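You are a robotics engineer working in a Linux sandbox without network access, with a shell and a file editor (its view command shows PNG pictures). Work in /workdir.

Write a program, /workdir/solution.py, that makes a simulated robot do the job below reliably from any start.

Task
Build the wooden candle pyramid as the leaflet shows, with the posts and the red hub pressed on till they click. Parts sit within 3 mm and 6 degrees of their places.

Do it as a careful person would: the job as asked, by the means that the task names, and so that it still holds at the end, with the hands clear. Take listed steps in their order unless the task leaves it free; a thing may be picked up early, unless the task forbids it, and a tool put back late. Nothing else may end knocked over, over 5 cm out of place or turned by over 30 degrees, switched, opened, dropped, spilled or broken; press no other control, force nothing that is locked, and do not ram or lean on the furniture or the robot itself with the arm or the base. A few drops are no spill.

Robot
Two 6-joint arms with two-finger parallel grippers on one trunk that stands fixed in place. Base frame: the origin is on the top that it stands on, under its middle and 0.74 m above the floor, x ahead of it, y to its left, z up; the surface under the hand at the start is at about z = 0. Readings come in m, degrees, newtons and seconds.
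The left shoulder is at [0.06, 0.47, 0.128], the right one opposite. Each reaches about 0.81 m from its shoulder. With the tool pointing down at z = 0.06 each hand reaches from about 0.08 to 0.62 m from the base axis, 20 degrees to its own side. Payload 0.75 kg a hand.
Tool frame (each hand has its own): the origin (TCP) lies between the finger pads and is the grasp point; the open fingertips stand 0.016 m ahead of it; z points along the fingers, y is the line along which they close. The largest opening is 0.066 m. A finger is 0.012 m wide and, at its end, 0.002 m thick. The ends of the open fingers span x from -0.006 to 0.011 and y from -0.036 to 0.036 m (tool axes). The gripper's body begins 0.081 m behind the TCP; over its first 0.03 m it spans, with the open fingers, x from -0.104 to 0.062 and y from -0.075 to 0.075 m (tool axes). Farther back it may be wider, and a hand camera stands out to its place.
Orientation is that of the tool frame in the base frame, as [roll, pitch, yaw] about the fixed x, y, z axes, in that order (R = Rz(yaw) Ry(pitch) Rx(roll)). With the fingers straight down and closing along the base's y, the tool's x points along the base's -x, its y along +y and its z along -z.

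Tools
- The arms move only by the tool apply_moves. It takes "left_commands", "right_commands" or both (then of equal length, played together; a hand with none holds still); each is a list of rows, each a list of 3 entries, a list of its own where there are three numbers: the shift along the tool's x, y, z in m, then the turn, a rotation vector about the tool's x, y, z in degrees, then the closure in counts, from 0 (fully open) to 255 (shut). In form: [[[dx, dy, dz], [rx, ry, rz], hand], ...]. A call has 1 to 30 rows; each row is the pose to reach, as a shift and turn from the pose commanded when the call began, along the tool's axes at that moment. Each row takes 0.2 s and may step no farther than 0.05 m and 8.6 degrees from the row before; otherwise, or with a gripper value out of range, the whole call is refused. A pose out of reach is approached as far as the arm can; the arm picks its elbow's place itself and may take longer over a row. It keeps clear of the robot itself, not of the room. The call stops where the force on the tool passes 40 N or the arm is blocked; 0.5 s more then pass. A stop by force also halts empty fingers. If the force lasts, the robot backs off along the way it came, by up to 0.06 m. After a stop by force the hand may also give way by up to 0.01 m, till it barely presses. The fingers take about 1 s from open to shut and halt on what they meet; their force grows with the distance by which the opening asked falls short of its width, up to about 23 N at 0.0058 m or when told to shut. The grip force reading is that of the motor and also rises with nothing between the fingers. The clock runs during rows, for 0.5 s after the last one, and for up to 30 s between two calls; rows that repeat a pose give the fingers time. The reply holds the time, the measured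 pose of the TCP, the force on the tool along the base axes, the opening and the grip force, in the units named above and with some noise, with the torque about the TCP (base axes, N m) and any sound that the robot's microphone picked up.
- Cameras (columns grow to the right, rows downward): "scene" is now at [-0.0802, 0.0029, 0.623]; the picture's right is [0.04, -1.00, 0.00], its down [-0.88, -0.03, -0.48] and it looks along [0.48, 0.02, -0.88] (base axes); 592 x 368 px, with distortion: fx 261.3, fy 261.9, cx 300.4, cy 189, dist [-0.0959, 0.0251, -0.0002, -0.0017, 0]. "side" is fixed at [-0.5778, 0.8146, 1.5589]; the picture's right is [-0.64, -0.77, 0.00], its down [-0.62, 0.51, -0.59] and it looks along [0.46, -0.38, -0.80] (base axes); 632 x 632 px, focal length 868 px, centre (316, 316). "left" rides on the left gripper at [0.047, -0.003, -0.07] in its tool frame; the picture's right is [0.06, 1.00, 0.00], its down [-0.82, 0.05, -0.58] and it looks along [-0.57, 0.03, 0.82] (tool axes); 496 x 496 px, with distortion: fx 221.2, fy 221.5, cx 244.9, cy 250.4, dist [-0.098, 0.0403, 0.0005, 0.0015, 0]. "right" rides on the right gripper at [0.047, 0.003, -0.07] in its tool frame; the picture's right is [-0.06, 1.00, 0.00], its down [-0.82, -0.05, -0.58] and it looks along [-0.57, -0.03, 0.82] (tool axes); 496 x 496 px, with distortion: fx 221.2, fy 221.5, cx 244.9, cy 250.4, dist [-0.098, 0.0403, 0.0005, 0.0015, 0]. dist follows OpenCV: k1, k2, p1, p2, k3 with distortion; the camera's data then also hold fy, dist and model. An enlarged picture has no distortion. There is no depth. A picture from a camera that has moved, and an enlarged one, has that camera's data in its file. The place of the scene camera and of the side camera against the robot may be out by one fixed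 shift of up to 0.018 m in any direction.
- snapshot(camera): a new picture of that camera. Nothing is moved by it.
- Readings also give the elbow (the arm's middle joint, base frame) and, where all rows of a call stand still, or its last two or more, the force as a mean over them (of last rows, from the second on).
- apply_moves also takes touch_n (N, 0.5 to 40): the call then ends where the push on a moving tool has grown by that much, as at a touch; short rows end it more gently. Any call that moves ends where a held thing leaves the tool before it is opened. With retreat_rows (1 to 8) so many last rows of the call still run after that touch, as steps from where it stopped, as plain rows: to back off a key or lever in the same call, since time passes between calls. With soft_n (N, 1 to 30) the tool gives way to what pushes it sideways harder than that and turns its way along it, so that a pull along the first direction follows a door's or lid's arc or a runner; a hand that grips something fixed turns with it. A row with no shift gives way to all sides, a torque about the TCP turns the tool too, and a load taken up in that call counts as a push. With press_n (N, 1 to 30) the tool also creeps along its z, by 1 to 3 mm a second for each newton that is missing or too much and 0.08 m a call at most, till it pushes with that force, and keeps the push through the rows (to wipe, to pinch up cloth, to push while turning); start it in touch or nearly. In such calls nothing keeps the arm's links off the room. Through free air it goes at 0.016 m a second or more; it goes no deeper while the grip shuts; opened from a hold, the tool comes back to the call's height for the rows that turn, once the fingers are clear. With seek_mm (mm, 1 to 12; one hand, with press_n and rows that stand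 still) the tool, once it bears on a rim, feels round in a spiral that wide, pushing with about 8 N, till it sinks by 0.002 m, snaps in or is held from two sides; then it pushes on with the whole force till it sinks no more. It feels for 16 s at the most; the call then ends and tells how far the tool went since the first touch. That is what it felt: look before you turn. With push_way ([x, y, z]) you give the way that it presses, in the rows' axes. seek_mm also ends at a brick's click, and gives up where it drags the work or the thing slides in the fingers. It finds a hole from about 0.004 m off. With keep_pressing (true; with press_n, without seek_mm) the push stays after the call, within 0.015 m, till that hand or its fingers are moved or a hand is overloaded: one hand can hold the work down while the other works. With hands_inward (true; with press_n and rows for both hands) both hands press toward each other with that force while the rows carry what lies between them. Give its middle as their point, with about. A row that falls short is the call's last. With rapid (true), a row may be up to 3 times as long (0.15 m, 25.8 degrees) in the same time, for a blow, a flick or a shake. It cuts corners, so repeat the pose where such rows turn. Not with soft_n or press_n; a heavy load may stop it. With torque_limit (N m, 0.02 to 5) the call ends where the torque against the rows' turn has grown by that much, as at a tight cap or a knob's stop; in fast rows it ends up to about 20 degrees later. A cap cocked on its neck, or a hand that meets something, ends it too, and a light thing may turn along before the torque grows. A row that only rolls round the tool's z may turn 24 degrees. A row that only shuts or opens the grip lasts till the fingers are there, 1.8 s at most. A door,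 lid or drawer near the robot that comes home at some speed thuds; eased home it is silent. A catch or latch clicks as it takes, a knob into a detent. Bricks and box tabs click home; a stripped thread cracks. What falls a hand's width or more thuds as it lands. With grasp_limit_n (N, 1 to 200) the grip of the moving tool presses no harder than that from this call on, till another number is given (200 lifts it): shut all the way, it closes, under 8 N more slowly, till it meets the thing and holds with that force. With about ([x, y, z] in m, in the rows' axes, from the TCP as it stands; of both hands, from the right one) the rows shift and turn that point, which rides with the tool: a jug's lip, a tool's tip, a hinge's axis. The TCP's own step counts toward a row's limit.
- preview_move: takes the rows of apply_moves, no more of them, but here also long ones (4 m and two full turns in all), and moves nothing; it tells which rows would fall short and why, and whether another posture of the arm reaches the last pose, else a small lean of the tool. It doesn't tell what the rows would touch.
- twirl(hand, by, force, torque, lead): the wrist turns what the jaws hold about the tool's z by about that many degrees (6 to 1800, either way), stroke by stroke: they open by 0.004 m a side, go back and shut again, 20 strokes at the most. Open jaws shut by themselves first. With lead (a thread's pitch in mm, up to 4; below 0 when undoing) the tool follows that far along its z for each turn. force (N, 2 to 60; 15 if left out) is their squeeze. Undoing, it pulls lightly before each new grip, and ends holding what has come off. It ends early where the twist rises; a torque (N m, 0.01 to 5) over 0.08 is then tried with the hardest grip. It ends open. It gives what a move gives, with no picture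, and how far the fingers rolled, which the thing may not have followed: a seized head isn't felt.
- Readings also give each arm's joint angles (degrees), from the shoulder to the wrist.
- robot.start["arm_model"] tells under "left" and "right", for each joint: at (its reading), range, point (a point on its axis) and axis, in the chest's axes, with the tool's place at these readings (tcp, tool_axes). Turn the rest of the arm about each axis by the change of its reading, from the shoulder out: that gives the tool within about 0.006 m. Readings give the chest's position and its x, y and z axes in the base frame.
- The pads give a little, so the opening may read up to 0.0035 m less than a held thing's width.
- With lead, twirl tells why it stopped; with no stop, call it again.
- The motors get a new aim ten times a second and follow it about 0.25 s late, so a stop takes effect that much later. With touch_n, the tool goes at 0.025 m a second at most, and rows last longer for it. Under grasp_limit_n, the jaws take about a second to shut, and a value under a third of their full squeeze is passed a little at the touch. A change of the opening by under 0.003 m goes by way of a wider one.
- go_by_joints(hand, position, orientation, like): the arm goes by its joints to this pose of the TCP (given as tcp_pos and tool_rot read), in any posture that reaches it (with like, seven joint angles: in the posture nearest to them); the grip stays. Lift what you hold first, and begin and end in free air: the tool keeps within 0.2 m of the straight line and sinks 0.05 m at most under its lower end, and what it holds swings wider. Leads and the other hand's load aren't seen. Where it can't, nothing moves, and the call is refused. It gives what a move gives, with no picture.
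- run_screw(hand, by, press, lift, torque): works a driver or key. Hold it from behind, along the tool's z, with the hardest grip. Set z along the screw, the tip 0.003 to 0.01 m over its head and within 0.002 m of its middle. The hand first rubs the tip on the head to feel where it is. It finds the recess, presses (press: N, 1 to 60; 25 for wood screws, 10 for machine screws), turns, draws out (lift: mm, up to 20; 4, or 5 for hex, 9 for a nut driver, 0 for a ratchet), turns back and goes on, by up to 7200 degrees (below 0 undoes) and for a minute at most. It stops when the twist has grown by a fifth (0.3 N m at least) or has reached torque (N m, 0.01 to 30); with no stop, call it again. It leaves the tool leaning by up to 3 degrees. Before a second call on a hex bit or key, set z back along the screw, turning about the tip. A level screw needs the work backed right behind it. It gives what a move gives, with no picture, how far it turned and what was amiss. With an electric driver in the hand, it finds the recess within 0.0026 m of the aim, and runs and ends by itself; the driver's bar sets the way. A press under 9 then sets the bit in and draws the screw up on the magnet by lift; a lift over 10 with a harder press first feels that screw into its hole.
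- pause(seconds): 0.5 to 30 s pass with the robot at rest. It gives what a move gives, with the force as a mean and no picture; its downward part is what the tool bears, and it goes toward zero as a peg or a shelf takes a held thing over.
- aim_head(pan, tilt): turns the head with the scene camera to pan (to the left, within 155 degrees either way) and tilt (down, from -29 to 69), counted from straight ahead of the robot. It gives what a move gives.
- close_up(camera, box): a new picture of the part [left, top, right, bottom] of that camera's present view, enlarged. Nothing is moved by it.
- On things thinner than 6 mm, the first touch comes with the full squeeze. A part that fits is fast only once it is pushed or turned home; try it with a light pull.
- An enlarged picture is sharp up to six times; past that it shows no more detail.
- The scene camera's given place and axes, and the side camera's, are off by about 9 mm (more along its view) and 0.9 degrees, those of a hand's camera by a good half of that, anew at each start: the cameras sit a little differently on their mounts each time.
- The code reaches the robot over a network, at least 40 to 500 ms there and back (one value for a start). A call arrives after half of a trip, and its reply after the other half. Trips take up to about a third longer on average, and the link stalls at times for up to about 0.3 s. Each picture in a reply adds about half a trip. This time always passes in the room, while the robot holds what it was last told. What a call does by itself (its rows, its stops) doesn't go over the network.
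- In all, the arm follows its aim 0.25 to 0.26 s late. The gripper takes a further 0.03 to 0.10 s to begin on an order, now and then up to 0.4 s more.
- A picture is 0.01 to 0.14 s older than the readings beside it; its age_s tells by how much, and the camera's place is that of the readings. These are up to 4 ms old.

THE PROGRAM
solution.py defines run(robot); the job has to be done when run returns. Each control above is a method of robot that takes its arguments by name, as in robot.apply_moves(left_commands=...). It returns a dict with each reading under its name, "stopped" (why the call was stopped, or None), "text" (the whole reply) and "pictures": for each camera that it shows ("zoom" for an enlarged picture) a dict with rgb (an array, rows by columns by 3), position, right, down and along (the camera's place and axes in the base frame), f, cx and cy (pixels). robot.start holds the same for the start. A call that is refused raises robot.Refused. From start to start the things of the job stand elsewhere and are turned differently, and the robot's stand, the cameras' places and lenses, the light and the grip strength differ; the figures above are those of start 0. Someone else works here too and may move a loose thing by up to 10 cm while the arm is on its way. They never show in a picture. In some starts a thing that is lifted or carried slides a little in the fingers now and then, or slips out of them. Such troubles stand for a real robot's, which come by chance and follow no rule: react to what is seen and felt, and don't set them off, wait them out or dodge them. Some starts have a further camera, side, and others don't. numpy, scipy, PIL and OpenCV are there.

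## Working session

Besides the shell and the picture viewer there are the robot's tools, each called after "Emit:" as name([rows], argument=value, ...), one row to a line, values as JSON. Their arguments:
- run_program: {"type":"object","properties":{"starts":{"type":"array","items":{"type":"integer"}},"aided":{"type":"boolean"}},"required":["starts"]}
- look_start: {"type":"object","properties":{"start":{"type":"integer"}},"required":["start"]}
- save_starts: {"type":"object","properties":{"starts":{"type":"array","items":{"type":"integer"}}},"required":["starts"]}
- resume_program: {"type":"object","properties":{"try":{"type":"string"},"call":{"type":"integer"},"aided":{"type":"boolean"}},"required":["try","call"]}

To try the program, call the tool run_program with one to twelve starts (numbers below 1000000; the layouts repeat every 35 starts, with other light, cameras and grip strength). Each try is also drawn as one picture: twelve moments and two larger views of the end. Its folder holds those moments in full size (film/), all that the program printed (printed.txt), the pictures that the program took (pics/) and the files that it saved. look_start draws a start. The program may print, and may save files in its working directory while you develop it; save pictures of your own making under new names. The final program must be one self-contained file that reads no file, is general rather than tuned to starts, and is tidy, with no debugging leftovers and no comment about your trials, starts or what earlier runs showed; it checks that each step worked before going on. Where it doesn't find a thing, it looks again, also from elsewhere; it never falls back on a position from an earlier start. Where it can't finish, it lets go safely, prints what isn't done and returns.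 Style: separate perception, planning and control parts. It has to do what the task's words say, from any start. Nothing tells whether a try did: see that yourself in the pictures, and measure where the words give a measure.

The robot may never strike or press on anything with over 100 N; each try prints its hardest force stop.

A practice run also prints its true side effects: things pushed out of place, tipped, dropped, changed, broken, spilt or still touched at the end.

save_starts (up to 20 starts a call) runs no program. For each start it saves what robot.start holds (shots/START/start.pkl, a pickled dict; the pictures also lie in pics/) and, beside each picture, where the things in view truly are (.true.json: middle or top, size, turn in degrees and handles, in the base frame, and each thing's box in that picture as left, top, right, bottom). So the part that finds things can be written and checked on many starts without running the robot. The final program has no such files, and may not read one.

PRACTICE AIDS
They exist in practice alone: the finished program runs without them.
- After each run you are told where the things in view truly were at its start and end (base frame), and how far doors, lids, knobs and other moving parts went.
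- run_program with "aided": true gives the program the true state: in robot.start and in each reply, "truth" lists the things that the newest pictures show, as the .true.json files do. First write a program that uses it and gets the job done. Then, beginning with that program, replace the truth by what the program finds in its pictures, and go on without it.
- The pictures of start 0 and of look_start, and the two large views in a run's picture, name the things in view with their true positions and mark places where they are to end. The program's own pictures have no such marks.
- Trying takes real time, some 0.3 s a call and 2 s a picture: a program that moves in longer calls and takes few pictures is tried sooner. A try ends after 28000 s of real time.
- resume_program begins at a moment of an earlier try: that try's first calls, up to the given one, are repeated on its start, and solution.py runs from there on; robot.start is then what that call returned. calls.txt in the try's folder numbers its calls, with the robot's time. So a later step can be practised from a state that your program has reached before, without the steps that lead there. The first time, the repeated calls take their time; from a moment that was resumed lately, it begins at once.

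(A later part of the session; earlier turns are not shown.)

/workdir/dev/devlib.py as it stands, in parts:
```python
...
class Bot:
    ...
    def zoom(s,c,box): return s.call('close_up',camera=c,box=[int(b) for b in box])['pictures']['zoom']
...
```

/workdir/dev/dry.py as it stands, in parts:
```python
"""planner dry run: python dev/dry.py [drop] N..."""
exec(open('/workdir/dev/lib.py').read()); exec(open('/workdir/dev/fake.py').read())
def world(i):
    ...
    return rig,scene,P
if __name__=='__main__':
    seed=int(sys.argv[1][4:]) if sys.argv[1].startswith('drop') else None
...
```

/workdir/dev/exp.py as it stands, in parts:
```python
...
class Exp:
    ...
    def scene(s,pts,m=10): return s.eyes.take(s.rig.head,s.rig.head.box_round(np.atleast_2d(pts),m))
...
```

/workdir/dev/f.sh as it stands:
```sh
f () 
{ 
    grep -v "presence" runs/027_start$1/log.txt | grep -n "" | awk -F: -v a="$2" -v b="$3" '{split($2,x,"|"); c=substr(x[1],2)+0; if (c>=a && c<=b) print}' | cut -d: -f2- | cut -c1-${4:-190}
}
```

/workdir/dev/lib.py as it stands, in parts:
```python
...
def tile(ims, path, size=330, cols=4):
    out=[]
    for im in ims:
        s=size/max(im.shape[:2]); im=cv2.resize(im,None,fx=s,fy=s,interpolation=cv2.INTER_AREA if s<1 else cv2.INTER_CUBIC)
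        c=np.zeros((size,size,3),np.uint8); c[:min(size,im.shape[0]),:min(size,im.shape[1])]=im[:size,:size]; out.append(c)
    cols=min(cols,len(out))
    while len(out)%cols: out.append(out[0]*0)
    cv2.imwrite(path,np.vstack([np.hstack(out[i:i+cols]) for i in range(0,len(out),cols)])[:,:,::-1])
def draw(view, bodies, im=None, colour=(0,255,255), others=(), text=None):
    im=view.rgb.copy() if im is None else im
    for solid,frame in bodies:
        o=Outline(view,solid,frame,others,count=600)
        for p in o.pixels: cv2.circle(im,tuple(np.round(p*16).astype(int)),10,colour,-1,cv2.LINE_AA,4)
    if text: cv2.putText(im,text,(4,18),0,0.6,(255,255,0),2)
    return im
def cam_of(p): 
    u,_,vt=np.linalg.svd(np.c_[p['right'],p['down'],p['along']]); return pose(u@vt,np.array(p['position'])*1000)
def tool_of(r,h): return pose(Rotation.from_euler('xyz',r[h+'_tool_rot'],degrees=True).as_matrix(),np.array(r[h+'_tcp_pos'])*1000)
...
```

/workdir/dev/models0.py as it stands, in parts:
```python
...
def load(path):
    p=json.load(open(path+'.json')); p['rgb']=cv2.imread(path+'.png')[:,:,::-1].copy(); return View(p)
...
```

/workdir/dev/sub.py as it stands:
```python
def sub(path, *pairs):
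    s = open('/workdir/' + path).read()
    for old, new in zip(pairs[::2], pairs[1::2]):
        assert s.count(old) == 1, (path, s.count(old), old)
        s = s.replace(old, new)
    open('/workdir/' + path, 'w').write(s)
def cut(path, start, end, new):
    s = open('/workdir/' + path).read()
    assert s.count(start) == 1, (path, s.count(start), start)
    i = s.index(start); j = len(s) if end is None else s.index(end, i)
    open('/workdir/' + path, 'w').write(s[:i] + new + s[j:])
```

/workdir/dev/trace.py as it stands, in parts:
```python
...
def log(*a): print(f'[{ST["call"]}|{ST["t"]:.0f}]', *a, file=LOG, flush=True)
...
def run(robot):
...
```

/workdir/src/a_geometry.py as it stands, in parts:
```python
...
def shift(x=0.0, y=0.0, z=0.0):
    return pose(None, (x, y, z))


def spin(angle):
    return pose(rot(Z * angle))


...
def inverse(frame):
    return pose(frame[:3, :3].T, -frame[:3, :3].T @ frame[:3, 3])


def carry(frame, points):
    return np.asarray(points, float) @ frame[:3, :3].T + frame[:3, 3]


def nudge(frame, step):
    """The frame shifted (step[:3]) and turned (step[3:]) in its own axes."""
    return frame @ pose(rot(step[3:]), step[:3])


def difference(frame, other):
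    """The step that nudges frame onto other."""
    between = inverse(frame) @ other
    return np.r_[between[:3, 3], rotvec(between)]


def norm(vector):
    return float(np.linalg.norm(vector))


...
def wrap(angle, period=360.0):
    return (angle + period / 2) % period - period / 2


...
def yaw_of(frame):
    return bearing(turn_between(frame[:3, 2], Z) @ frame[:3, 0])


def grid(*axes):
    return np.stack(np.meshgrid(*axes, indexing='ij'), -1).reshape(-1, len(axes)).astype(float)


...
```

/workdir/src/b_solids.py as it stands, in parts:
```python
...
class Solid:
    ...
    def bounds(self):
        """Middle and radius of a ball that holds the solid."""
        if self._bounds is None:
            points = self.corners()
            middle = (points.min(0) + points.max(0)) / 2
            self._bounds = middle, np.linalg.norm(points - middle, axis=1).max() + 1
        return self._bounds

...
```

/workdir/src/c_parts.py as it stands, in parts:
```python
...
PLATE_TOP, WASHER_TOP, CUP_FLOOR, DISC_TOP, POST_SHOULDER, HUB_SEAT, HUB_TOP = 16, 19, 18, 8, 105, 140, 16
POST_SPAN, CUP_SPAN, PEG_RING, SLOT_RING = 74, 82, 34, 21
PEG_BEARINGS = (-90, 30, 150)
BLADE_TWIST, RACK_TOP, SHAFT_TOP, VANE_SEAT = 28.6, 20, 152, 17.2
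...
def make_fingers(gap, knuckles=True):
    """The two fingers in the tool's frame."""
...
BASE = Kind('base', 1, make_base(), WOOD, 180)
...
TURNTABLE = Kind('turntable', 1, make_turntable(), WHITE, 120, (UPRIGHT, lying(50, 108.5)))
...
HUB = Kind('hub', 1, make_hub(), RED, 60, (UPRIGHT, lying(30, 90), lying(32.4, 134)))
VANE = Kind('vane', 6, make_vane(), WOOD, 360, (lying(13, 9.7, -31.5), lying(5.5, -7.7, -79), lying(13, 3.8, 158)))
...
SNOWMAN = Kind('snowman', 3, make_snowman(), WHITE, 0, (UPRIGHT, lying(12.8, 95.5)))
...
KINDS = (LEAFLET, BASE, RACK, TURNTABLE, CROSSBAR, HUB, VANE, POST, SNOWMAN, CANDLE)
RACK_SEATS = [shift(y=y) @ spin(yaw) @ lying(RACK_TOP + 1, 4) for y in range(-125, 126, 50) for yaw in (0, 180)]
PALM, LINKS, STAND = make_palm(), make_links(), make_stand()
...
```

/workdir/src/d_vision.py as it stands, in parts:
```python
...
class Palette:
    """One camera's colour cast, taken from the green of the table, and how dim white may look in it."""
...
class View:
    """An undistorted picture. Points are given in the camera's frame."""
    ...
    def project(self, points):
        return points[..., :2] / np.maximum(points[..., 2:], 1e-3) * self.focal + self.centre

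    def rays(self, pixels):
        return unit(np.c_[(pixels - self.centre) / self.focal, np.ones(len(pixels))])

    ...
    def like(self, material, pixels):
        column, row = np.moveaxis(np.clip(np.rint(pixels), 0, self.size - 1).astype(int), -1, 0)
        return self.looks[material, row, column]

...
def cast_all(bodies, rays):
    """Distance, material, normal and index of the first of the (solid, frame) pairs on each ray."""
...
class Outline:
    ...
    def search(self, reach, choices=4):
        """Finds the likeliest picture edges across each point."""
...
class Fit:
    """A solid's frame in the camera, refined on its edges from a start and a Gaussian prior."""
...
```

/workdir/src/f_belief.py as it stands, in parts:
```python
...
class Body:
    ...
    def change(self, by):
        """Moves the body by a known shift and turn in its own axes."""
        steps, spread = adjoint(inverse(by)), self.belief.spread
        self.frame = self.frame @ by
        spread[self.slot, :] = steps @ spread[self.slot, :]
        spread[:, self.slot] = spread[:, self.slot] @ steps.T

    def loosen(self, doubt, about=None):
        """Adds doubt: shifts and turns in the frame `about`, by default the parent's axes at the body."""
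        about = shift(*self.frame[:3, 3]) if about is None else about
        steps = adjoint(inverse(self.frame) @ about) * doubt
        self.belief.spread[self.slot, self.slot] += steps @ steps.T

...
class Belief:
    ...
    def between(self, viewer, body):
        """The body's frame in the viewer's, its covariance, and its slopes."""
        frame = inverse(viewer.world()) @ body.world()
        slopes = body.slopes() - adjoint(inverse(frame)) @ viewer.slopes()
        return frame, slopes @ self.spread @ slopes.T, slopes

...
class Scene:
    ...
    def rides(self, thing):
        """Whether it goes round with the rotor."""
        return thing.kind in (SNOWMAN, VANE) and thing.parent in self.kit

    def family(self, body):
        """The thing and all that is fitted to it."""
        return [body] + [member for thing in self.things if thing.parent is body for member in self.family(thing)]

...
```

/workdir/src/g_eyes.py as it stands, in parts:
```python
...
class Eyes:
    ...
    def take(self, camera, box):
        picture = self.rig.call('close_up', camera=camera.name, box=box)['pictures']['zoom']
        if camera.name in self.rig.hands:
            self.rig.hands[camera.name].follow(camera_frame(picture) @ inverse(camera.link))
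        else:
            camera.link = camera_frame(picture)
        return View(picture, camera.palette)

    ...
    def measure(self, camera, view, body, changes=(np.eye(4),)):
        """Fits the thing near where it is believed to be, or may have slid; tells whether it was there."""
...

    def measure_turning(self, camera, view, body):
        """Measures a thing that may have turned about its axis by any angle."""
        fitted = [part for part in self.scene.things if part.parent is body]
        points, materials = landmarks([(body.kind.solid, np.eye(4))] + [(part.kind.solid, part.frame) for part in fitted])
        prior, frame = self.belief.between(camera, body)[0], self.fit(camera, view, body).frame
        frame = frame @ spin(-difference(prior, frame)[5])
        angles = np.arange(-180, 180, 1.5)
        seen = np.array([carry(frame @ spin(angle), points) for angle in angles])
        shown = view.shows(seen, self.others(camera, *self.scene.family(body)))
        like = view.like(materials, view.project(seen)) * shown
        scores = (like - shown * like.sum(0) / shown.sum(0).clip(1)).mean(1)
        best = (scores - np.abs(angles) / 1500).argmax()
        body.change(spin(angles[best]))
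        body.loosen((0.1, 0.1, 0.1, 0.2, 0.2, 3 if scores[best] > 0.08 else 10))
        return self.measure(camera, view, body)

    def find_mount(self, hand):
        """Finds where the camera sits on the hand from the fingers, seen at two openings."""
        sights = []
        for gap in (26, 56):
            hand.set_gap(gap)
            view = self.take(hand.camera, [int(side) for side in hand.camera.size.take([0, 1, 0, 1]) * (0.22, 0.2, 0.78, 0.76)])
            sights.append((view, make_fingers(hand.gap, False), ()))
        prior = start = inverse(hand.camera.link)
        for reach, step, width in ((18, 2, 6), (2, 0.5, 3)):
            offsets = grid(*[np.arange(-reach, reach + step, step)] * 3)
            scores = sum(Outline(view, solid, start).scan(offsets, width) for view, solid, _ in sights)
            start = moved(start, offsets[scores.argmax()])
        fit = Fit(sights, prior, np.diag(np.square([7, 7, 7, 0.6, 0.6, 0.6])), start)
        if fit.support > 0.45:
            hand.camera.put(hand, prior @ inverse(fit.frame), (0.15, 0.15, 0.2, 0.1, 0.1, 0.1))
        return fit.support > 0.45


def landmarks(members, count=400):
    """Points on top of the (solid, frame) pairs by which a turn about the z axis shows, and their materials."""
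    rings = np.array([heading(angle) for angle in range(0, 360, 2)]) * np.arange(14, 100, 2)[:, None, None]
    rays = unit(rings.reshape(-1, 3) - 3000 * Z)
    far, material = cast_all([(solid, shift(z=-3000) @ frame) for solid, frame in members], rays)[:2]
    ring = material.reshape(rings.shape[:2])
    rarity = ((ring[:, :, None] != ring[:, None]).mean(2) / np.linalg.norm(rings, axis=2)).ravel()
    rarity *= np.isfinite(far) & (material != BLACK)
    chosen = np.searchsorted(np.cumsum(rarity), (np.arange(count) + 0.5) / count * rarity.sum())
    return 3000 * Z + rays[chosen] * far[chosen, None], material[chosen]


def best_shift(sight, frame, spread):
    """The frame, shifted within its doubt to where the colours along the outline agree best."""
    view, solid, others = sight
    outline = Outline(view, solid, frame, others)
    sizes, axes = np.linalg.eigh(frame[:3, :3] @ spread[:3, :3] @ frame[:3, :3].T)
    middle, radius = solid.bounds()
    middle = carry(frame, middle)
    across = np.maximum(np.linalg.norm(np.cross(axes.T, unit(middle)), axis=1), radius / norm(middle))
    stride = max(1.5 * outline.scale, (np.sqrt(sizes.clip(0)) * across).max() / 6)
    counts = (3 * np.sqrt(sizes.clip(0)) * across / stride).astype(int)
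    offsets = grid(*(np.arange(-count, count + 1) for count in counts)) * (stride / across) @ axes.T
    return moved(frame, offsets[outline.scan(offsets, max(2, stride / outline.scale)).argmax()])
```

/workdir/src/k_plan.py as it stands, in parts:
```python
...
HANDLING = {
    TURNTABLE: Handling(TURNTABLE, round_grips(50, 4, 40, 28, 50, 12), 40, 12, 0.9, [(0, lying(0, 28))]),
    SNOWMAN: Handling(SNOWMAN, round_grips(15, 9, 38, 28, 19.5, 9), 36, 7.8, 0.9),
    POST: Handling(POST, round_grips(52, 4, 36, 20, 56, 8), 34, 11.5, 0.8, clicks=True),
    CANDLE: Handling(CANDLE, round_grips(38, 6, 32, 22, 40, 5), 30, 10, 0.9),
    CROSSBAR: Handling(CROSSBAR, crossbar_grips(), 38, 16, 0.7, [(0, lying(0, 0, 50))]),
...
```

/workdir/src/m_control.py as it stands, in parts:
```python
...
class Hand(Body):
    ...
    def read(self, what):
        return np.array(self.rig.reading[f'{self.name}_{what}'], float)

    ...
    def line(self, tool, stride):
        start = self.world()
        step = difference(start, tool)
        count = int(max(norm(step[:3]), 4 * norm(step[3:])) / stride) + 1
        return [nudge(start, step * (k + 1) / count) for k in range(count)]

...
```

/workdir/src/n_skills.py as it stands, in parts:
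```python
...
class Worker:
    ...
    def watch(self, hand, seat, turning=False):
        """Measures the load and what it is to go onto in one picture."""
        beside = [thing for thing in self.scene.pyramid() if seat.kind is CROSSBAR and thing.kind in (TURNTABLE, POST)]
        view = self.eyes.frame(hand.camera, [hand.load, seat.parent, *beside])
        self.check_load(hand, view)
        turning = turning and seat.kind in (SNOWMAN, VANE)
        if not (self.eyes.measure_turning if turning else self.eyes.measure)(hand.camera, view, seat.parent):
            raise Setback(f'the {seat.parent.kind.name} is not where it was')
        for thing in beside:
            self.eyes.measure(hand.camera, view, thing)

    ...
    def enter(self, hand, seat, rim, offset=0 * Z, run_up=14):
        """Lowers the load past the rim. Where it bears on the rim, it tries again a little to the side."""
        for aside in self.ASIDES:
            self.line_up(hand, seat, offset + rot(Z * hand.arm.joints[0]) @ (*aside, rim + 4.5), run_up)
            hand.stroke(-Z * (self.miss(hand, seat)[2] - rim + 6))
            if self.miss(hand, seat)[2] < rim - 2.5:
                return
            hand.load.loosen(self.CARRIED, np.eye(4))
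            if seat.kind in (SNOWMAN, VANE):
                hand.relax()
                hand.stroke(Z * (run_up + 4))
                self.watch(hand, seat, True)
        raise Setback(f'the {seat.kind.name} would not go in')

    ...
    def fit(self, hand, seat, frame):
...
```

View /tmp/m.png

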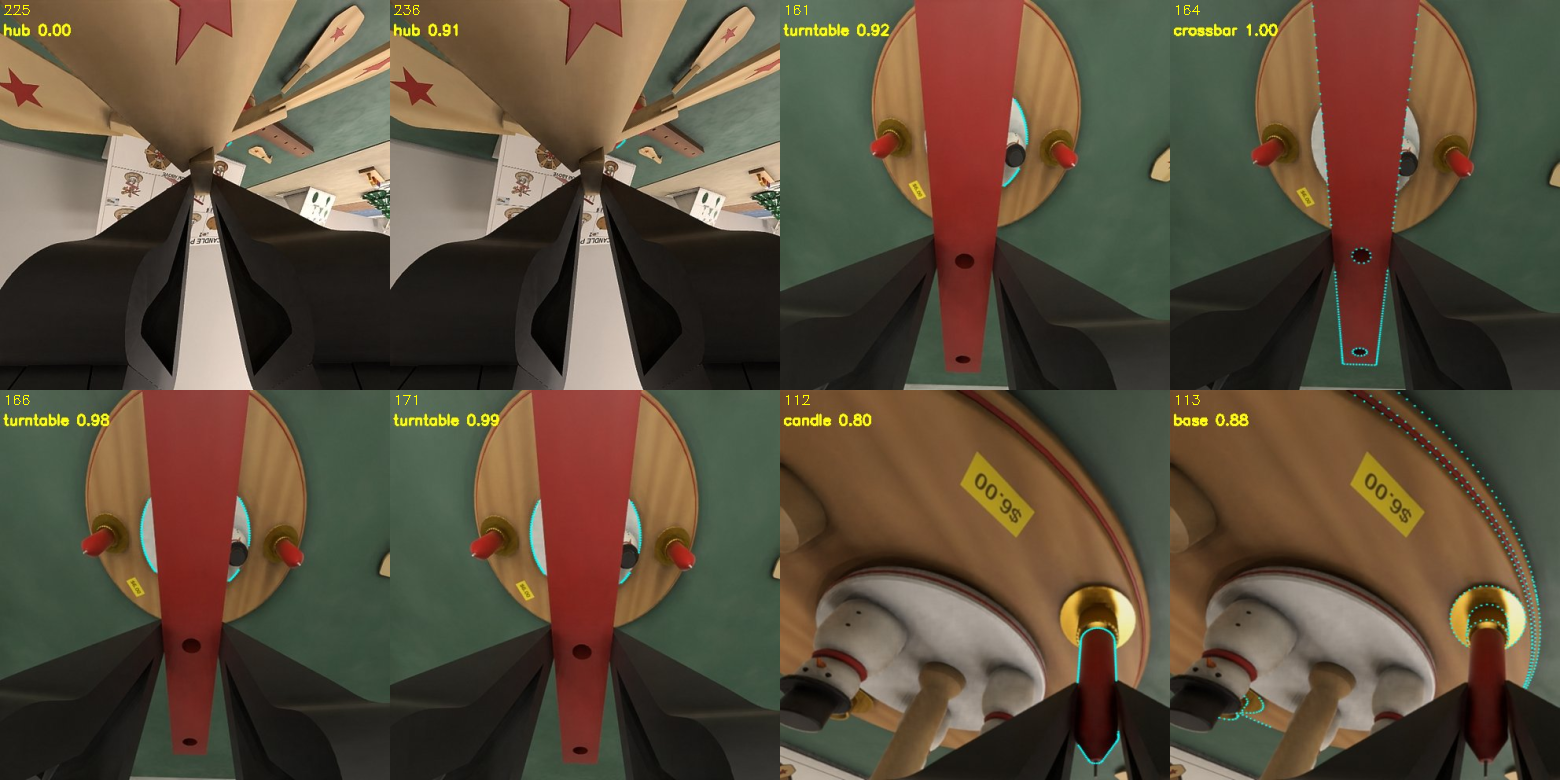

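```bash
cd /workdir; cat > dev/stats.py <<'E'
"""python dev/stats.py 027 : first strokes per kind"""
import re,sys,glob,collections,numpy as np
np.set_printoptions(precision=1,suppress=True,linewidth=200)
RIM=dict(turntable=12,snowman=7.8,post=11.5,candle=10,crossbar=16,hub=12,vane=12)
R=collections.defaultdict(list)
for f in sorted(sum((glob.glob(f'/workdir/runs/{r}_start*/log.txt') for r in sys.argv[1:]),[])):
    kind=None; s=f.split('/')[-2]
    for l in open(f):
        m=re.search(r'FIT (\w+) (\w+)',l)
        if m: kind=m[1]; cur=[]; R[kind].append((s,l.split('|')[0][1:],cur)); lined=None
        if 'lined up' in l: lined=np.array(l.split('[')[2].strip(' ]\n').split(),float)
        m=re.search(r'stroke (\S+) \[(.*?)\]',l)
        if m and kind and lined is not None: cur.append((lined,np.array(m[2].split(),float))); lined=None
for kind,L in R.items():
    L=[e for e in L if e[2]]; need=2 if kind=='crossbar' else 1
    ok=[e for e in L if len(e[2])==need]; print(f'== {kind}: {len(ok)}/{len(L)} at first try')
    for k in range(need):
        A=np.array([np.r_[e[2][k][0][:2],e[2][k][1][:3]] for e in ok]); print('   lined',A[:,:2].mean(0),A[:,:2].std(0),'after',A[:,2:].mean(0),A[:,2:].std(0),'z sorted',np.sort(A[:,4])[-8:])
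    for s,c,cur in L:
        if len(cur)>need: print('  ',s,c,' '.join(f'({a[0]:.1f},{a[1]:.1f})>({b[0]:.1f},{b[1]:.1f},{b[2]:.1f})' for a,b in cur[:4]),len(cur))
E
python dev/stats.py 027
```

```text
== turntable: 10/12 at first try
   lined [ 0.3 -0. ] [0.5 0.5] after [-0.4  0.1  6.1] [0.6 0.8 0.8] z sorted [5.7 5.8 6.  6.  6.2 6.3 6.5 8. ]
   027_start17 59 (-0.3,0.1)>(1.3,1.6,12.0) (-0.3,0.2)>(1.6,1.3,11.9) (-0.5,0.8)>(2.1,1.1,11.8) (1.1,0.1)>(1.1,2.4,11.6) 8
   027_start3 59 (-0.1,-0.9)>(1.4,2.0,11.6) (-0.8,-0.3)>(0.3,1.1,11.7) (0.7,0.0)>(2.0,0.8,6.1) 3
== snowman: 48/52 at first try
   lined [ 0. -0.] [0.5 0.5] after [-0.2 -0.1  2.2] [0.7 0.7 1.1] z sorted [3.  3.1 3.2 3.4 4.4 4.7 4.9 5. ]
   027_start17 172 (-0.7,-0.1)>(-0.2,0.3,6.5) (0.7,0.2)>(-1.1,0.6,6.1) (-0.8,0.1)>(0.9,0.3,1.5) 3
   027_start4 219 (-1.0,-0.7)>(-0.1,0.7,7.4) (-0.0,0.3)>(-0.2,0.1,3.4) 2
   027_start6 83 (0.3,-0.7)>(1.5,-0.8,7.2) (0.2,0.5)>(-1.1,1.1,1.3) 2
   027_start9 81 (0.3,-0.6)>(0.1,-0.3,5.3) (1.1,0.1)>(-0.9,-0.8,1.8) 2
== post: 14/18 at first try
   lined [0. 0.] [0.5 0.5] after [-0.1 -0.1  6. ] [0.5 0.3 0.7] z sorted [5.9 5.9 6.  6.3 6.4 6.7 7.1 7.4]
   027_start2 235 (-0.4,0.4)>(2.6,0.6,11.5) (-0.0,0.2)>(-0.2,-0.6,6.6) 2
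   027_start6 224 (-0.7,0.1)>(3.7,0.2,13.9) (-0.6,0.5)>(3.3,0.1,14.3) 2
   027_start6 261 (-0.8,-0.5)>(2.3,-0.7,12.3) (-0.2,-0.1)>(2.0,-0.3,12.4) (-0.1,-0.2)>(1.6,0.3,5.1) 3
   027_start9 203 (-0.3,0.2)>(3.4,0.8,13.9) (0.2,0.7)>(4.0,1.3,14.0) (-0.3,-0.3)>(1.8,-1.3,6.6) 3
== candle: 12/18 at first try
   lined [ 0.3 -0. ] [0.6 0.7] after [ 0.2 -0.2  4.4] [0.5 0.6 1.2] z sorted [4.3 4.5 4.6 4.8 5.3 5.3 5.5 5.9]
   027_start0 258 (-0.6,0.8)>(-0.3,0.9,9.7) (-0.1,-0.7)>(-0.4,-0.4,5.6) 2
   027_start17 253 (-0.7,0.1)>(3.7,0.1,7.7) (1.0,-0.4)>(1.8,0.0,10.3) (-0.6,-0.6)>(2.2,-0.3,10.3) (0.2,-0.6)>(0.6,0.6,10.5) 8
   027_start17 298 (-0.4,-0.5)>(0.4,0.7,11.0) (-0.4,0.1)>(-2.3,0.2,11.0) (-0.1,0.1)>(0.8,0.1,10.7) (-0.5,-0.3)>(-1.8,0.9,11.1) 7
   027_start4 320 (-0.5,0.6)>(1.4,0.4,9.3) (-0.5,0.0)>(0.4,-1.1,9.0) (1.1,0.4)>(3.5,-0.9,8.6) (-0.5,0.7)>(0.5,1.4,9.6) 8
   027_start4 359 (0.2,0.4)>(-0.2,-0.1,9.6) (-0.4,-0.4)>(-1.6,-0.6,9.8) (-0.8,0.6)>(0.8,0.1,9.8) (-0.8,-0.4)>(-2.0,0.8,9.5) 5
   027_start9 261 (-0.2,-0.5)>(0.4,0.1,9.8) (-0.1,0.8)>(-0.7,1.1,5.2) 2
== crossbar: 5/14 at first try
   lined [-0.  -0.1] [0.3 0.4] after [-0.2  0.1 44.3] [0.4 0.6 0.8] z sorted [43.3 43.5 44.8 44.9 45.2]
   lined [ 0.1 -0.3] [0.5 0.4] after [-0.1 -0.  10.2] [0.5 0.7 0.7] z sorted [ 9.5  9.5 10.  10.4 11.3]
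   027_start1 261 (0.6,0.7)>(0.5,-1.2,49.7) (-0.2,-0.1)>(-3.7,-0.6,41.8) (-0.4,0.3)>(-1.0,-0.6,9.9) 3
   027_start4 423 (0.2,0.0)>(-0.7,-2.5,49.7) (-0.2,-0.5)>(-2.4,-2.7,49.3) (-0.2,-0.6)>(-0.3,-3.5,49.3) (-0.1,-0.2)>(-3.6,-1.8,49.2) 8
   027_start4 454 (0.4,0.2)>(-0.3,-3.1,49.2) (0.2,-0.6)>(-1.7,-3.0,49.1) (0.6,-0.5)>(-0.0,-3.2,49.4) (-0.5,0.6)>(-1.8,-1.4,49.2) 8
   027_start7 346 (-0.8,-0.6)>(4.7,3.1,49.3) (0.7,-0.5)>(4.2,3.8,49.3) (0.7,-0.1)>(6.6,4.0,49.4) (0.4,-0.6)>(3.7,4.6,49.2) 8
   027_start7 376 (0.1,0.1)>(3.2,-3.7,49.0) (0.1,-0.4)>(1.7,-3.7,49.2) (0.2,-0.5)>(4.7,-3.9,49.1) (-0.1,0.2)>(2.5,-2.2,49.3) 8
   027_start7 414 (-0.2,0.5)>(2.5,-2.6,49.7) (-0.6,-0.2)>(1.9,-3.7,49.5) (0.3,-0.2)>(4.0,-3.0,49.4) (-0.0,-0.2)>(2.2,-2.1,49.2) 8
   027_start7 448 (0.1,-0.5)>(2.5,-3.8,49.1) (0.1,0.2)>(0.8,-3.2,49.0) (-0.4,-0.5)>(3.3,-3.0,49.0) (0.6,-0.1)>(1.7,-1.9,49.0) 8
   027_start7 502 (-0.4,-0.7)>(-3.5,-1.6,49.3) (0.6,0.5)>(-4.9,-1.6,49.0) (0.7,0.5)>(-3.2,-1.6,49.4) (0.3,-0.6)>(-5.5,-0.6,49.2) 8
   027_start7 542 (0.8,0.0)>(-3.4,-0.1,49.0) (-0.5,0.4)>(-4.5,0.8,49.2) (0.5,0.7)>(-2.6,0.6,44.1) (0.5,0.2)>(-0.4,-0.7,8.5) 4
== hub: 7/8 at first try
   lined [0.3 0.2] [0.4 0.4] after [-0.2  0.2  6.2] [0.4 0.4 0.8] z sorted [4.5 6.  6.  6.1 6.5 6.7 7.3]
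   027_start4 514 (0.2,-0.3)>(2.3,-0.2,12.1) (0.6,0.1)>(0.8,-0.7,11.8) (0.9,-0.3)>(0.0,-0.5,4.8) 3
== vane: 43/48 at first try
   lined [-0.1  0.1] [0.5 0.3] after [-0.7  0.   6.1] [0.6 0.5 1. ] z sorted [7.2 7.4 7.4 7.4 7.5 7.6 7.7 8.2]
   027_start1 501 (0.4,0.1)>(1.9,-0.2,12.2) (-0.2,-0.2)>(-0.2,-0.6,12.0) (-0.2,0.5)>(2.2,-0.8,12.0) (0.5,-0.4)>(1.0,0.5,12.6) 6
   027_start2 410 (0.2,-0.3)>(0.2,-0.2,12.3) (0.6,0.2)>(-1.5,0.1,6.5) 2
   027_start4 634 (-0.7,-0.6)>(-0.1,-0.6,12.8) (0.0,0.1)>(-0.6,-0.4,5.7) 2
   027_start4 754 (-0.3,-0.5)>(-0.4,-0.0,12.4) (-0.5,0.2)>(-1.2,-0.1,12.6) (0.5,0.5)>(0.4,0.6,5.7) 3
   027_start7 784 (0.2,0.5)>(0.4,0.7,12.9) (0.1,-0.3)>(-1.2,0.9,5.8) 2
```

```bash
cd /workdir; . dev/f.sh; f 6 205 290 175 | grep -v "scene\|FORGET" | head -70; echo; f 17 59 82 150
```

```text
[205|408]   fit 98 left snowman ok sup 0.89 n 208 sur 0.2 [-0.06  0.02 -0.03  0.02 -0.01 -0.  ]
[205|408]   fit 99 left turntable ok sup 0.77 n 260 sur 1.4 [0.6  1.18 0.34 0.17 0.2  0.55]
[205|408]   turned turntable by 24.7
[207|411]   fit 100 left snowman ok sup 0.86 n 185 sur 0.2 [-0.04  0.   -0.01  0.   -0.04 -0.  ]
[207|411]   fit 101 left turntable ok sup 0.70/0.71 n 260 sur 0.1 [ 0.11 -0.02 -0.08  0.    0.04  0.5 ]
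[208|414]   lined up in 2 [ 0.18 -0.24  0.32 -0.04  0.08  0.  ]
[209|416]   stroke -10.8 [ 0.05 -0.99  2.    0.15 -0.08 -0.  ] F [ 1.6 -1.6  3.8] gap 21.7 q [-47.  24.  96. -30.  38.  56.]
[210|418]   stroke -4.0 [-0.06 -1.73 -0.98  0.1  -0.29 -0.  ] F [ 0.  -1.5  4.6] gap 21.7 q [-47.  24.  97. -31.  37.  57.]
[211|418]   fit 102 left snowman ok sup 0.84 n 186 sur 0.2 [-0.01 -0.01  0.05 -0.01 -0.05 -0.  ]
[211|418]   fit 103 left turntable ok sup 0.27/0.65 n 239 sur 0.8 [-0.33  0.02  0.88  3.98 -0.06  0.05]
[215|426]   fit 104 left turntable FAIL sup 0.37/0.49 n 260 sur 0.5 [ 0.51  0.41 -0.82 -1.43  1.79  0.54]
[215|426]   turned turntable by 10.5
[215|426]   fit 105 left snowman ok sup 0.92 n 162 sur 1.6 [-0.14  3.73  0.95 -1.05  3.31 -5.71]
[215|426]   LEFT snowman seated [ 1.06  0.63  0.99 -0.89  3.25  0.  ]
[215|426]   TRUTH [368.  45.  52.] 79.0 0 believed [372.2  49.6  26.5] yaw -48 tilt 0.4
[216|426] ===== PICK post left cost 0.1 grip 1 spare False at [ 245.2 -123.1    0. ] yaw 0 tilt 0.0 
[216|426] travel left to [ 241. -108.   98.] [-72.  40.  56.  -1.  64.   3.] room 16.7 9.1
[218|435]   fit 106 left post ok sup 0.96 n 229 sur 1.0 [ 0.75  0.18 -0.4   0.04 -0.16 -0.9 ]
[220|438]   fit 107 left post ok sup 0.98 n 227 sur 0.7 [-0.12 -0.13 -0.07  0.03 -0.05  1.41]
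[221|441]   grasp miss [ 1.38 -0.32  1.54  0.46 -0.02  1.37] F [-4.5 11.4 -1.1] gap 36.5 q [-72.  46.  53.  -3.  60.   4.]
[224|445]   fit 108 left post ok sup 0.95 n 225 sur 0.6 [-0.56 -0.27  0.39  0.02  0.19 -0.02]
[224|445]   in hand [ 1.03  0.02  1.86  0.29 -0.28  1.42] F [ 0.9 -1.7 -4.1] gap 13.5 q [-72.  45.  49.  -3.  66.   4.]
[224|445] ----- FIT post left [402.3 109.8  16.1] yaw 30 tilt 0.1
[224|445] travel left to [402. 110. 109.] [-47.  17.  93.   0.  50.  -0.] room 25.0 25.0
[226|452]   fit 109 left post ok sup 0.92 n 199 sur 0.2 [-0.02  0.07 -0.03  0.05 -0.01 -0.  ]
[226|452]   fit 110 left base ok sup 0.93 n 228 sur 0.4 [ 0.06 -0.26 -0.05 -0.04  0.02  0.03]
[228|455]   fit 111 left post ok sup 0.49/0.92 n 196 sur 0.9 [-1.3   2.97  0.06  4.62  1.94  0.04]
[228|455]   fit 112 left base ok sup 0.95 n 235 sur 0.5 [-0.18 -0.01  0.01  0.01  0.04 -0.  ]
[232|463]   lined up in 5 [-0.66  0.13 -2.23  0.04  0.48  0.  ]
[233|465]   stroke -8.3 [ 3.7   0.24 13.91  0.06 -0.82 -0.  ] F [ 1.1 -0.7 11.9] gap 13.5 q [-47.  17. 100.   1.  37.  -2.]
[235|467]   fit 113 left post ok sup 0.48/0.94 n 194 sur 2.4 [-1.4   8.05  0.77 12.89  2.28  0.1 ]
[235|467]   fit 114 left base ok sup 0.94 n 240 sur 0.4 [-0.1  -0.14 -0.02 -0.01  0.04  0.02]
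[236|470]   lined up in 2 [-0.64  0.46 -1.98  0.45  0.03  0.  ]
[237|472]   stroke -8.5 [ 3.28  0.06 14.28  0.38 -1.27 -0.  ] F [ 1.5 -1.1 11. ] gap 13.4 q [-47.  12. 113.   1.  16.  -3.]
[239|474]   fit 115 left post ok sup 0.30/0.95 n 203 sur 2.8 [-1.23  8.84  0.59 14.85  2.35 -0.26]
[239|474]   fit 116 left base ok sup 0.96 n 237 sur 0.4 [-0.22 -0.13  0.04  0.01  0.05  0.01]
[242|482]   lined up in 4 [-0.14  0.5  -1.73 -0.02  0.35  0.  ]
[243|484]   TEXT ['stopped in row 3 (left hand): the held thing left the tool; the commanded pose is now the measured one'] stopped in row 3 (left hand): the held thing left t
[243|484] !!!!! SETBACK stopped in row 3 (left hand): the held thing left the tool; the commanded pose is now the measured one
[246|487] travel left to [399. 422. 373.] [ -8.  -8.  72.   0. 100.   0.] room -inf 25.0
[249|497] !!!!! SETBACK left hand out of reach, approached as far as the arm can
[253|497]   FOUND post [522.8 150.6  11.3] yaw -83 tilt 91.6
[253|497] ===== PICK post right cost 0.9 grip 1 spare False at [ 414.1 -374.9    0. ] yaw 0 tilt 0.0 
[253|497] travel right to [ 399. -379.   98.] [ 15.  -7. 127.  -0.  41.   0.] room 25.0 8.6
[255|509]   fit 119 right post ok sup 0.96 n 228 sur 0.7 [-0.14  0.05 -0.21 -0.08 -0.08  0.01]
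[257|511]   fit 120 right post ok sup 0.95 n 228 sur 0.7 [ 0.18 -0.01 -0.21 -0.02  0.01  0.05]
[258|514]   grasp miss [ 0.63  0.47 -1.09  0.02  0.22 -0.02] F [-0.4  0.4  3.2] gap 35.4 q [ 15.   0. 127.  -1.  35.  -5.]
[261|518]   fit 121 right post ok sup 0.91 n 226 sur 0.4 [-0.42  0.1   0.25  0.19  0.1  -0.  ]
[261|518]   in hand [ 0.78  0.14 -0.33  0.35  0.26 -0.01] F [ 0.1  0.  -5.7] gap 13.3 q [ 15.  -4. 124.  -2.  42.  -5.]
[261|518] ----- FIT post right [402.  -38.2  16. ] yaw 30 tilt 0.1
[261|518] travel right to [401. -39. 111.] [53. 27. 76. -4. 57.  9.] room 25.0 19.9
[263|524]   fit 122 right post ok sup 0.84 n 196 sur 0.1 [-0.06 -0.04 -0.02 -0.01  0.07 -0.  ]
[263|524]   fit 123 right base ok sup 0.90 n 228 sur 0.6 [-0.3   0.29  0.    0.04  0.02  0.06]
[265|527]   fit 124 right post ok sup 0.86 n 185 sur 0.1 [-0.01 -0.01 -0.01 -0.01  0.01 -0.  ]
[265|527]   fit 125 right base ok sup 0.91 n 236 sur 0.6 [-0.17  0.07 -0.01 -0.   -0.02  0.03]
[266|530]   lined up in 2 [-0.79 -0.47 -1.68 -0.11  0.19 -0.  ]
[267|532]   stroke -8.8 [ 2.33 -0.68 12.26 -0.14 -0.71  0.  ] F [0.7 0.3 8.9] gap 13.3 q [52. 29. 79. -5. 54.  5.]
[269|534]   fit 126 right post ok sup 0.70/0.87 n 187 sur 0.4 [-1.23 -0.27 -0.05 -0.38  1.91 -0.02]
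[269|534]   fit 127 right base ok sup 0.91 n 237 sur 0.6 [ 0.02 -0.19 -0.03 -0.03 -0.01 -0.  ]
[271|539]   lined up in 3 [-0.19 -0.14  1.06 -0.05 -0.08 -0.  ]
[272|540]   stroke -11.6 [ 1.97 -0.31 12.43 -0.08 -1.08  0.  ] F [1.9 1.7 9.9] gap 13.3 q [53. 27. 82. -6. 50.  5.]
[274|542]   fit 128 right post ok sup 0.59/0.87 n 190 sur 0.6 [-2.12 -0.85  0.01 -1.27  3.27  0.01]
[274|542]   fit 129 right base ok sup 0.93 n 236 sur 0.2 [-0.02  0.04  0.03  0.   -0.01  0.02]
[276|547]   lined up in 3 [-0.1  -0.25  0.9  -0.13 -0.06 -0.  ]
[277|549]   stroke -11.4 [ 1.6   0.35  5.14  0.04 -0.26  0.  ] F [1.4 1.2 3.2] gap 13.3 q [53. 26. 86. -7. 45.  6.]
[278|551]   TEXT ['heard: snap'] None
[278|551]   stroke -7.1 [ 1.87  0.57  0.66  0.04 -0.36  0.  ] F [-1.4 -1.9  9.8] gap 13.3 q [53. 27. 86. -7. 44.  6.]
[282|556]   fit 130 right post ok sup 0.89 n 174 sur 0.2 [ 0.34  0.16  0.06 -0.02 -0.01  0.  ]
[282|556]   LEFT post seated [ 0.3   0.14  0.06 -0.03 -0.   -0.  ]
[282|556]   TRUTH [397. -44.  77.] -61.0 0 believed [402.2 -38.   16.1] yaw 30 tilt 0.1

[59|102]   fit 28 right turntable ok sup 0.90 n 259 sur 0.7 [ 0.76 -0.2  -0.16  0.03  0.04 -0.09]
[59|102]   in hand [-2.13  0.1   0.1  -0.2  -0.23  0.23] F [ 1.5  0.5 -5.6] gap 11.4 q [ 41.  17.  99. -28.  44.  61.]
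[59|102] ----- FIT turntable right [286.6  -6.2  19. ] yaw 135 tilt 0.0
[59|102] travel right to [287.  -5. 113.] [ 58.  18.  93.  22.  45. -44.] room 25.0 25.0
[61|108]   fit 29 right turntable ok sup 0.85 n 259 sur 0.3 [-0.07  0.01 -0.09  0.03  0.06 -0.08]
[61|108]   fit 30 right base ok sup 0.87 n 203 sur 1.4 [-0.39 -1.2   0.37 -0.28 -0.01  0.09]
[63|110]   fit 31 right turntable ok sup 0.86 n 259 sur 0.2 [-0.   -0.01 -0.04 -0.01  0.01 -0.04]
[63|110]   fit 32 right base ok sup 0.92 n 219 sur 0.6 [-0.13 -0.11  0.14  0.01  0.06  0.03]
[64|112]   lined up in 2 [-0.34  0.07 -1.21 -0.3   0.03 -0.  ]
[65|114]   stroke -9.3 [ 1.29  1.65 11.99  0.13 -0.54 -0.  ] F [-0.4  0.   7.4] gap 11.4 q [ 58.  20.  96.  26.  40. -46.]
[67|115]   fit 33 right turntable ok sup 0.66/0.85 n 259 sur 0.8 [ 1.05 -1.61  0.05 -2.13 -1.4  -2.01]
[67|115]   fit 34 right base ok sup 0.65/0.93 n 217 sur 0.3 [ 1.63 -1.11  0.1   0.22  0.12 -0.15]
[69|120]   lined up in 3 [-0.33  0.16  0.58 -0.03  0.11 -0.  ]
[70|121]   stroke -11.1 [ 1.6   1.34 11.87  0.25 -0.66  0.  ] F [ 0.9 -0.6  8.3] gap 11.7 q [ 58.  21.  94.  24.  43. -45.]
[72|123]   fit 35 right turntable ok sup 0.81 n 259 sur 2.0 [-0.73  1.04 -0.03  0.99  0.66 -0.19]
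[72|123]   fit 36 right base ok sup 0.89 n 219 sur 0.4 [-0.07 -0.01  0.12  0.06  0.03  0.03]
[75|128]   lined up in 4 [-0.47  0.77 -0.72  0.06  0.02  0.  ]
[76|129]   stroke -9.8 [ 2.09  1.14 11.79  0.25 -0.46  0.  ] F [ 0.2 -0.6  7.6] gap 11.7 q [ 58.  20.  95.  25.  41. -46.]
[78|130]   fit 37 right turntable ok sup 0.76 n 259 sur 1.9 [-0.78  0.99  0.03  0.97  0.73 -0.09]
[78|130]   fit 38 right base ok sup 0.87 n 217 sur 0.2 [-0.    0.01  0.07  0.04  0.02 -0.  ]
[80|134]   lined up in 3 [ 1.05  0.05 -0.81 -0.08 -0.18 -0.  ]
[81|135]   stroke -9.7 [ 1.06  2.43 11.59  0.16 -0.39  0.  ] F [0.7 1.  6.9] gap 11.7 q [ 58.  20.  96.  26.  40. -47.]
```

```bash
cd /workdir; export OMP_NUM_THREADS=1; ls runs/027_start12/pics | sed -n '9,14p;440,448p' | tr '\n' ' '; echo; grep -h "mount\|prepared" runs/027_start12/log.txt | cut -c1-250; python - <<'E'
import re,glob,numpy as np
for kind in ('turntable','hub'):
  A={'after':[],'before':[]}
  for f in sorted(glob.glob('/workdir/runs/027_start*/log.txt')):
    L=open(f).read().split('\n')
    for i,l in enumerate(L):
        m=re.search(rf'turned {kind} by (\S+)',l)
        if m: A['after' if any('LEFT' in x or 'did not stay' in x for x in L[i:i+4]) else 'before'].append(round(float(m[1])))
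  for k,v in A.items(): print(kind,k,sorted(v))
E
```

```text
008_zoom.json 008_zoom.png 009_zoom.json 009_zoom.png 010_zoom.json 010_zoom.png 445_zoom.png 446_zoom.json 446_zoom.png 447_zoom.json 447_zoom.png 448_zoom.json 448_zoom.png 449_zoom.json 449_zoom.png 
[30|51] mount left True [-5.85  0.28  3.47  0.09  0.1   0.21]
[41|80] mount right True [ 1.3   3.61 15.06  0.36  0.18  0.29]
[49|103] prepared; lost [] offsets [-1.64  0.06 -0.01  3.17 -1.33 -1.35] [-0.34  0.21  0.12 -1.49  2.1  -0.32] table (array([ -63.47, -581.96,   -0.  ]), array([792.08, 629.22,   0.  ]))
turntable after [-93, -81, -79, -52, -45, -37, -37, -28, -25, -13, -8, -8, -5, -4, -2, -1, -1, -1, -1, -1, -1, 0, 0, 0, 1, 1, 1, 1, 1, 1, 2, 2, 2, 3, 4, 4, 5, 5, 5, 7, 10, 13, 14, 15, 20, 25, 27, 28, 30, 33, 62, 64, 74, 90, 91]
turntable before [-64, -51, -49, -47, -40, -35, -32, -31, -28, -26, -20, -18, -17, -15, -10, -10, -7, -7, -6, -4, -2, -2, -2, -2, -1, -1, -1, -1, 0, 0, 0, 0, 0, 0, 0, 0, 0, 0, 0, 0, 0, 0, 0, 0, 0, 0, 0, 0, 0, 0, 0, 0, 0, 0, 1, 1, 1, 2, 2, 2, 2, 3, 4, 4, 4, 7, 13, 14, 14, 14, 16, 19, 23, 24, 25, 30, 33, 34, 35, 43, 49, 63, 64, 69]
hub after [-21, -19, -17, -17, -16, -16, -16, -16, -14, -14, -9, -4, -4, -2, -1, -1, 0, 0, 0, 0, 0, 1, 2, 2, 3, 4, 8, 10, 11, 13, 13, 14, 14, 15, 15, 16, 17, 18, 18, 18, 19, 19, 19, 20, 20, 20, 21, 21]
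hub before [-19, -16, -15, -11, -8, -6, -2, -2, -2, -2, -1, -1, -1, -1, -1, 0, 0, 0, 0, 0, 0, 0, 0, 0, 0, 0, 0, 0, 0, 0, 0, 0, 0, 0, 0, 0, 0, 0, 0, 0, 0, 0, 0, 0, 0, 0, 0, 0, 0, 0, 0, 0, 0, 0, 0, 0, 0, 0, 0, 0, 0, 1, 1, 1, 1, 1, 1, 2, 2, 3, 4, 4, 8, 27, 29]
```

```bash
cd /workdir; export OMP_NUM_THREADS=1; grep -c close_up runs/027_start12/calls.txt; ls runs/027_start12/pics/*zoom.png | wc -l; tail -2 runs/027_start12/calls.txt; ls runs/027_start12/pics/ | grep -v zoom | tr '\n' ' '; python - <<'E'
exec(open('/workdir/dev/sub.py').read())
cut('src/g_eyes.py', "    def measure_turning(", "    def find_mount", '''    def measure_turning(self, camera, view, body):
        """Measures a thing that may have turned about its axis by any angle."""
        prior, frame = self.belief.between(camera, body)[0], self.fit(camera, view, body).frame
        seats = [seat for seat in self.scene.seats if seat.parent is body and seat.kind in RIDERS]
        dial = Dial(view, body.kind, frame @ spin(-difference(prior, frame)[5]), self.others(camera, *self.scene.family(body)))
        angle, lead = dial.read(seats)
        (body.parent if body.kind is HUB and body.parent else body).change(spin(0))
        body.change(spin(angle))
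        body.loosen((0.1, 0.1, 0.1, 0.2, 0.2, 3 if lead > 20 else 10))
        return self.measure(camera, view, body)

''')
cut('src/g_eyes.py', "def landmarks(", "def best_shift", '''class Dial:
    """Finds how far a thing has turned about its axis, by drawing it at every angle and comparing the colours.

    Evidence is the area, in square mm, by which a drawing agrees better with the picture."""

    ANGLES = np.arange(0, 360, 3)

    def __init__(self, view, kind, frame, others):
        self.view, self.kind, self.frame, self.others = view, kind, frame, others
        middle, radius = carry(frame, kind.solid.bounds()[0]), 120 if kind is HUB else kind.solid.bounds()[1]
        stride = max(1.0, view.focal / norm(middle) * min(radius / 50, 2))
        pixels = grid(*(np.arange(2, size - 2, stride) for size in view.size))
        near = np.linalg.norm(np.cross(view.rays(pixels), middle), axis=1) < radius
        self.pixels, self.rays = pixels[near], view.rays(pixels[near])
        self.area = (stride * norm(middle) / view.focal) ** 2

    def evidence(self, solid, local, angles, backdrop):
        """For each angle: what is gained by drawing the solid, turned so, over the backdrop."""
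        depth, stuff = cast_all(backdrop, self.rays)[:2]
        before, gains = self.view.like(stuff, self.pixels), []
        for angle in angles:
            far, material = cast_all([(solid, self.frame @ spin(angle) @ local)], self.rays)[:2]
            gains.append((self.view.like(material, self.pixels) - before)[far < depth].sum() * self.area)
        return np.array(gains)

    def read(self, seats):
        """The likeliest angle, given which of these seats are thought to be filled, and its lead over the average."""
        scores = self.evidence(self.kind.solid, np.eye(4), self.ANGLES[self.ANGLES < self.kind.period], self.others)
        scores = np.resize(scores, len(self.ANGLES))
        if seats:
            local = spin(-yaw_of(seats[0].frame)) @ seats[0].frame
            rider = self.evidence(seats[0].kind.solid, local, self.ANGLES, self.others + [(self.kind.solid, self.frame)])
            for seat in seats:
                there = np.roll(rider, -round(yaw_of(seat.frame) / 3))
                scores = scores + (np.maximum(there, -100) if seat.part else np.maximum(there - 100, 0))
        best = (scores - 0.3 * np.abs(wrap(self.ANGLES))).argmax()
        return wrap(self.ANGLES[best]), scores[best] - scores.mean()


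''')
sub('src/g_eyes.py', "        (body.parent if body.kind is HUB and body.parent else body).change(spin(0))\n", "")
sub('src/c_parts.py', "RACK_SEATS =", "RIDERS = (SNOWMAN, VANE)\nRACK_SEATS =")
sub('src/f_belief.py', "thing.kind in (SNOWMAN, VANE) and", "thing.kind in RIDERS and")
sub('src/n_skills.py', "seat.kind in (SNOWMAN, VANE)\n", "seat.kind in RIDERS\n", "if seat.kind in (SNOWMAN, VANE):", "if seat.kind in RIDERS:")
E
cat > dev/turn1.py <<'E'
"""rebuild rough states of run 027 at each 'turned' and test the Dial"""
exec(open('/workdir/dev/lib.py').read())
import re
from PIL import Image
def pic(path):
    p=json.load(open(path[:-4]+'.json')); p['rgb']=np.array(Image.open(path).convert('RGB')); return p
def nums(s): return np.array(s.split(),float)
def cases(run,kind):
    d=f'/workdir/runs/{run}'; calls=[int(l.split()[0]) for l in open(d+'/calls.txt') if 'close_up' in l]; zooms=sorted(glob.glob(d+'/pics/*zoom.png')); Zm=dict(zip(calls,zooms))
    L=open(d+'/log.txt').read().split('\n'); mount={}; gapv=38; n=0; prior=None
    for i,l in enumerate(L):
        m=re.search(r'mount (\w+) True \[(.*)\]',l)
        if m: mount[m[1]]=nums(m[2])
        m=re.search(r'FIT turntable \w+ \[(.*?)\] yaw (\S+)',l)
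        if m: T=shift(*nums(m[1]))@spin(float(m[2]))
        m=re.search(rf'turned {kind.name} by (\S+)',l)
        if m and 'scene' not in L[i-1]:
            c=int(l[1:].split('|')[0]); hand='left' if 'left' in L[i-1] else 'right'; loaded='ok' in L[i-2] and f'[{c}|' in L[i-2] and ('snowman' in L[i-2] or 'vane' in L[i-2])
            yield d,c,hand,Zm[c],mount[hand],T,loaded,float(m[1])
def test(run,kind):
    out=[]
    for d,c,hand,z,mount,T,loaded,old in cases(run,kind):
        p0=pic(f'{d}/pics/000_{hand}.png'); p=pic(z); view=View(p,Palette(p0['rgb'],3.5))
        s=pickle.load(open(f'/workdir/data/{run.split("start")[1]}.pkl','rb'))['start']
        link=inverse(tool_of(s,hand))@cam_of(s['pictures'][hand] if 'pictures' in s else p0); cam=nudge(link,mount)
        rider=SNOWMAN if kind is TURNTABLE else VANE
        others=[(make_fingers((21.5 if loaded else 36) if kind is TURNTABLE else (8 if loaded else 17)),inverse(cam))]
        if loaded: others.append((rider.solid,inverse(cam)@inverse(HANDLING[rider].usual[2 if kind is TURNTABLE else 1].frame)))
        W=T if kind is TURNTABLE else T@shift(z=140)
        prior=inverse(nudge(cam_of(p),mount))@W; spread=np.diag(np.square([9,9,6,2.5,2.5,1]))
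        sight=(view,kind.solid,others); f=max((Fit([sight],prior,spread,st) for st in (prior,best_shift(sight,prior,spread))),key=Fit.merit)
        others.append((BASE.solid,f.frame@shift(z=-19 if kind is TURNTABLE else -159)))
        t=time.time(); dial=Dial(view,kind,f.frame,others); A=Dial.ANGLES
        own=np.resize(dial.evidence(kind.solid,np.eye(4),A[A<kind.period],others),120); own-=np.median(own)
        local=shift(PEG_RING,0,DISC_TOP) if kind is TURNTABLE else shift(SLOT_RING,0,VANE_SEAT)
        ev=dial.evidence(rider.solid,local,A,others+[(kind.solid,f.frame)]); t=time.time()-t
        B=PEG_BEARINGS if kind is TURNTABLE else range(0,360,60)
        sc=own+sum(np.maximum(np.roll(ev,-round(b/3))-50,0) for b in B); k=sc.argmax()
        im=view.rgb.copy(); txt=[]
        for b in B:
            e=ev[(k+round(b/3))%120]; txt.append(f'{e:.0f}')
            F=f.frame@spin(A[k]+b)@local
            if e>50: im=draw(view,[(rider.solid,F)],im)
            else: cv2.circle(im,tuple(view.project(carry(F,Z*4)).astype(int).clip(-999,999)),10,(255,0,255),2)
        im=cv2.resize(im,(330,330),interpolation=cv2.INTER_AREA)
        for v,col in ((np.roll(ev,-k),(0,255,255)),(np.roll(own,-k)*3,(255,255,0))):
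            cv2.polylines(im,[np.c_[np.arange(120)*2.75,280-np.clip(v,-500,500)/10].astype(np.int32)],False,col,1)
        cv2.line(im,(0,280),(330,280),(128,128,128),1)
        cv2.putText(im,f'{run[9:]}:{c} {f.support:.2f} o{own[k]:.0f} '+'/'.join(txt),(2,14),0,0.45,(255,255,0),1); out.append(im)
    return out,t
if __name__=='__main__':
    kind={'t':TURNTABLE,'h':HUB}[sys.argv[1]]; ims=[]
    for s in sys.argv[2:]: o,t=test(f'027_start{s}',kind); ims+=o
    print(len(ims),t); tile(ims[:30],'/tmp/m.png',310,6)
E
python dev/turn1.py t 12 8 4
```

```text
220
220
396 949.1 s close_up
397 950.3 s close_up
000_left.json 000_left.png 000_right.json 000_right.png 000_scene.json 000_scene.png 000_side.json 000_side.png 34 1.6675910949707031
```

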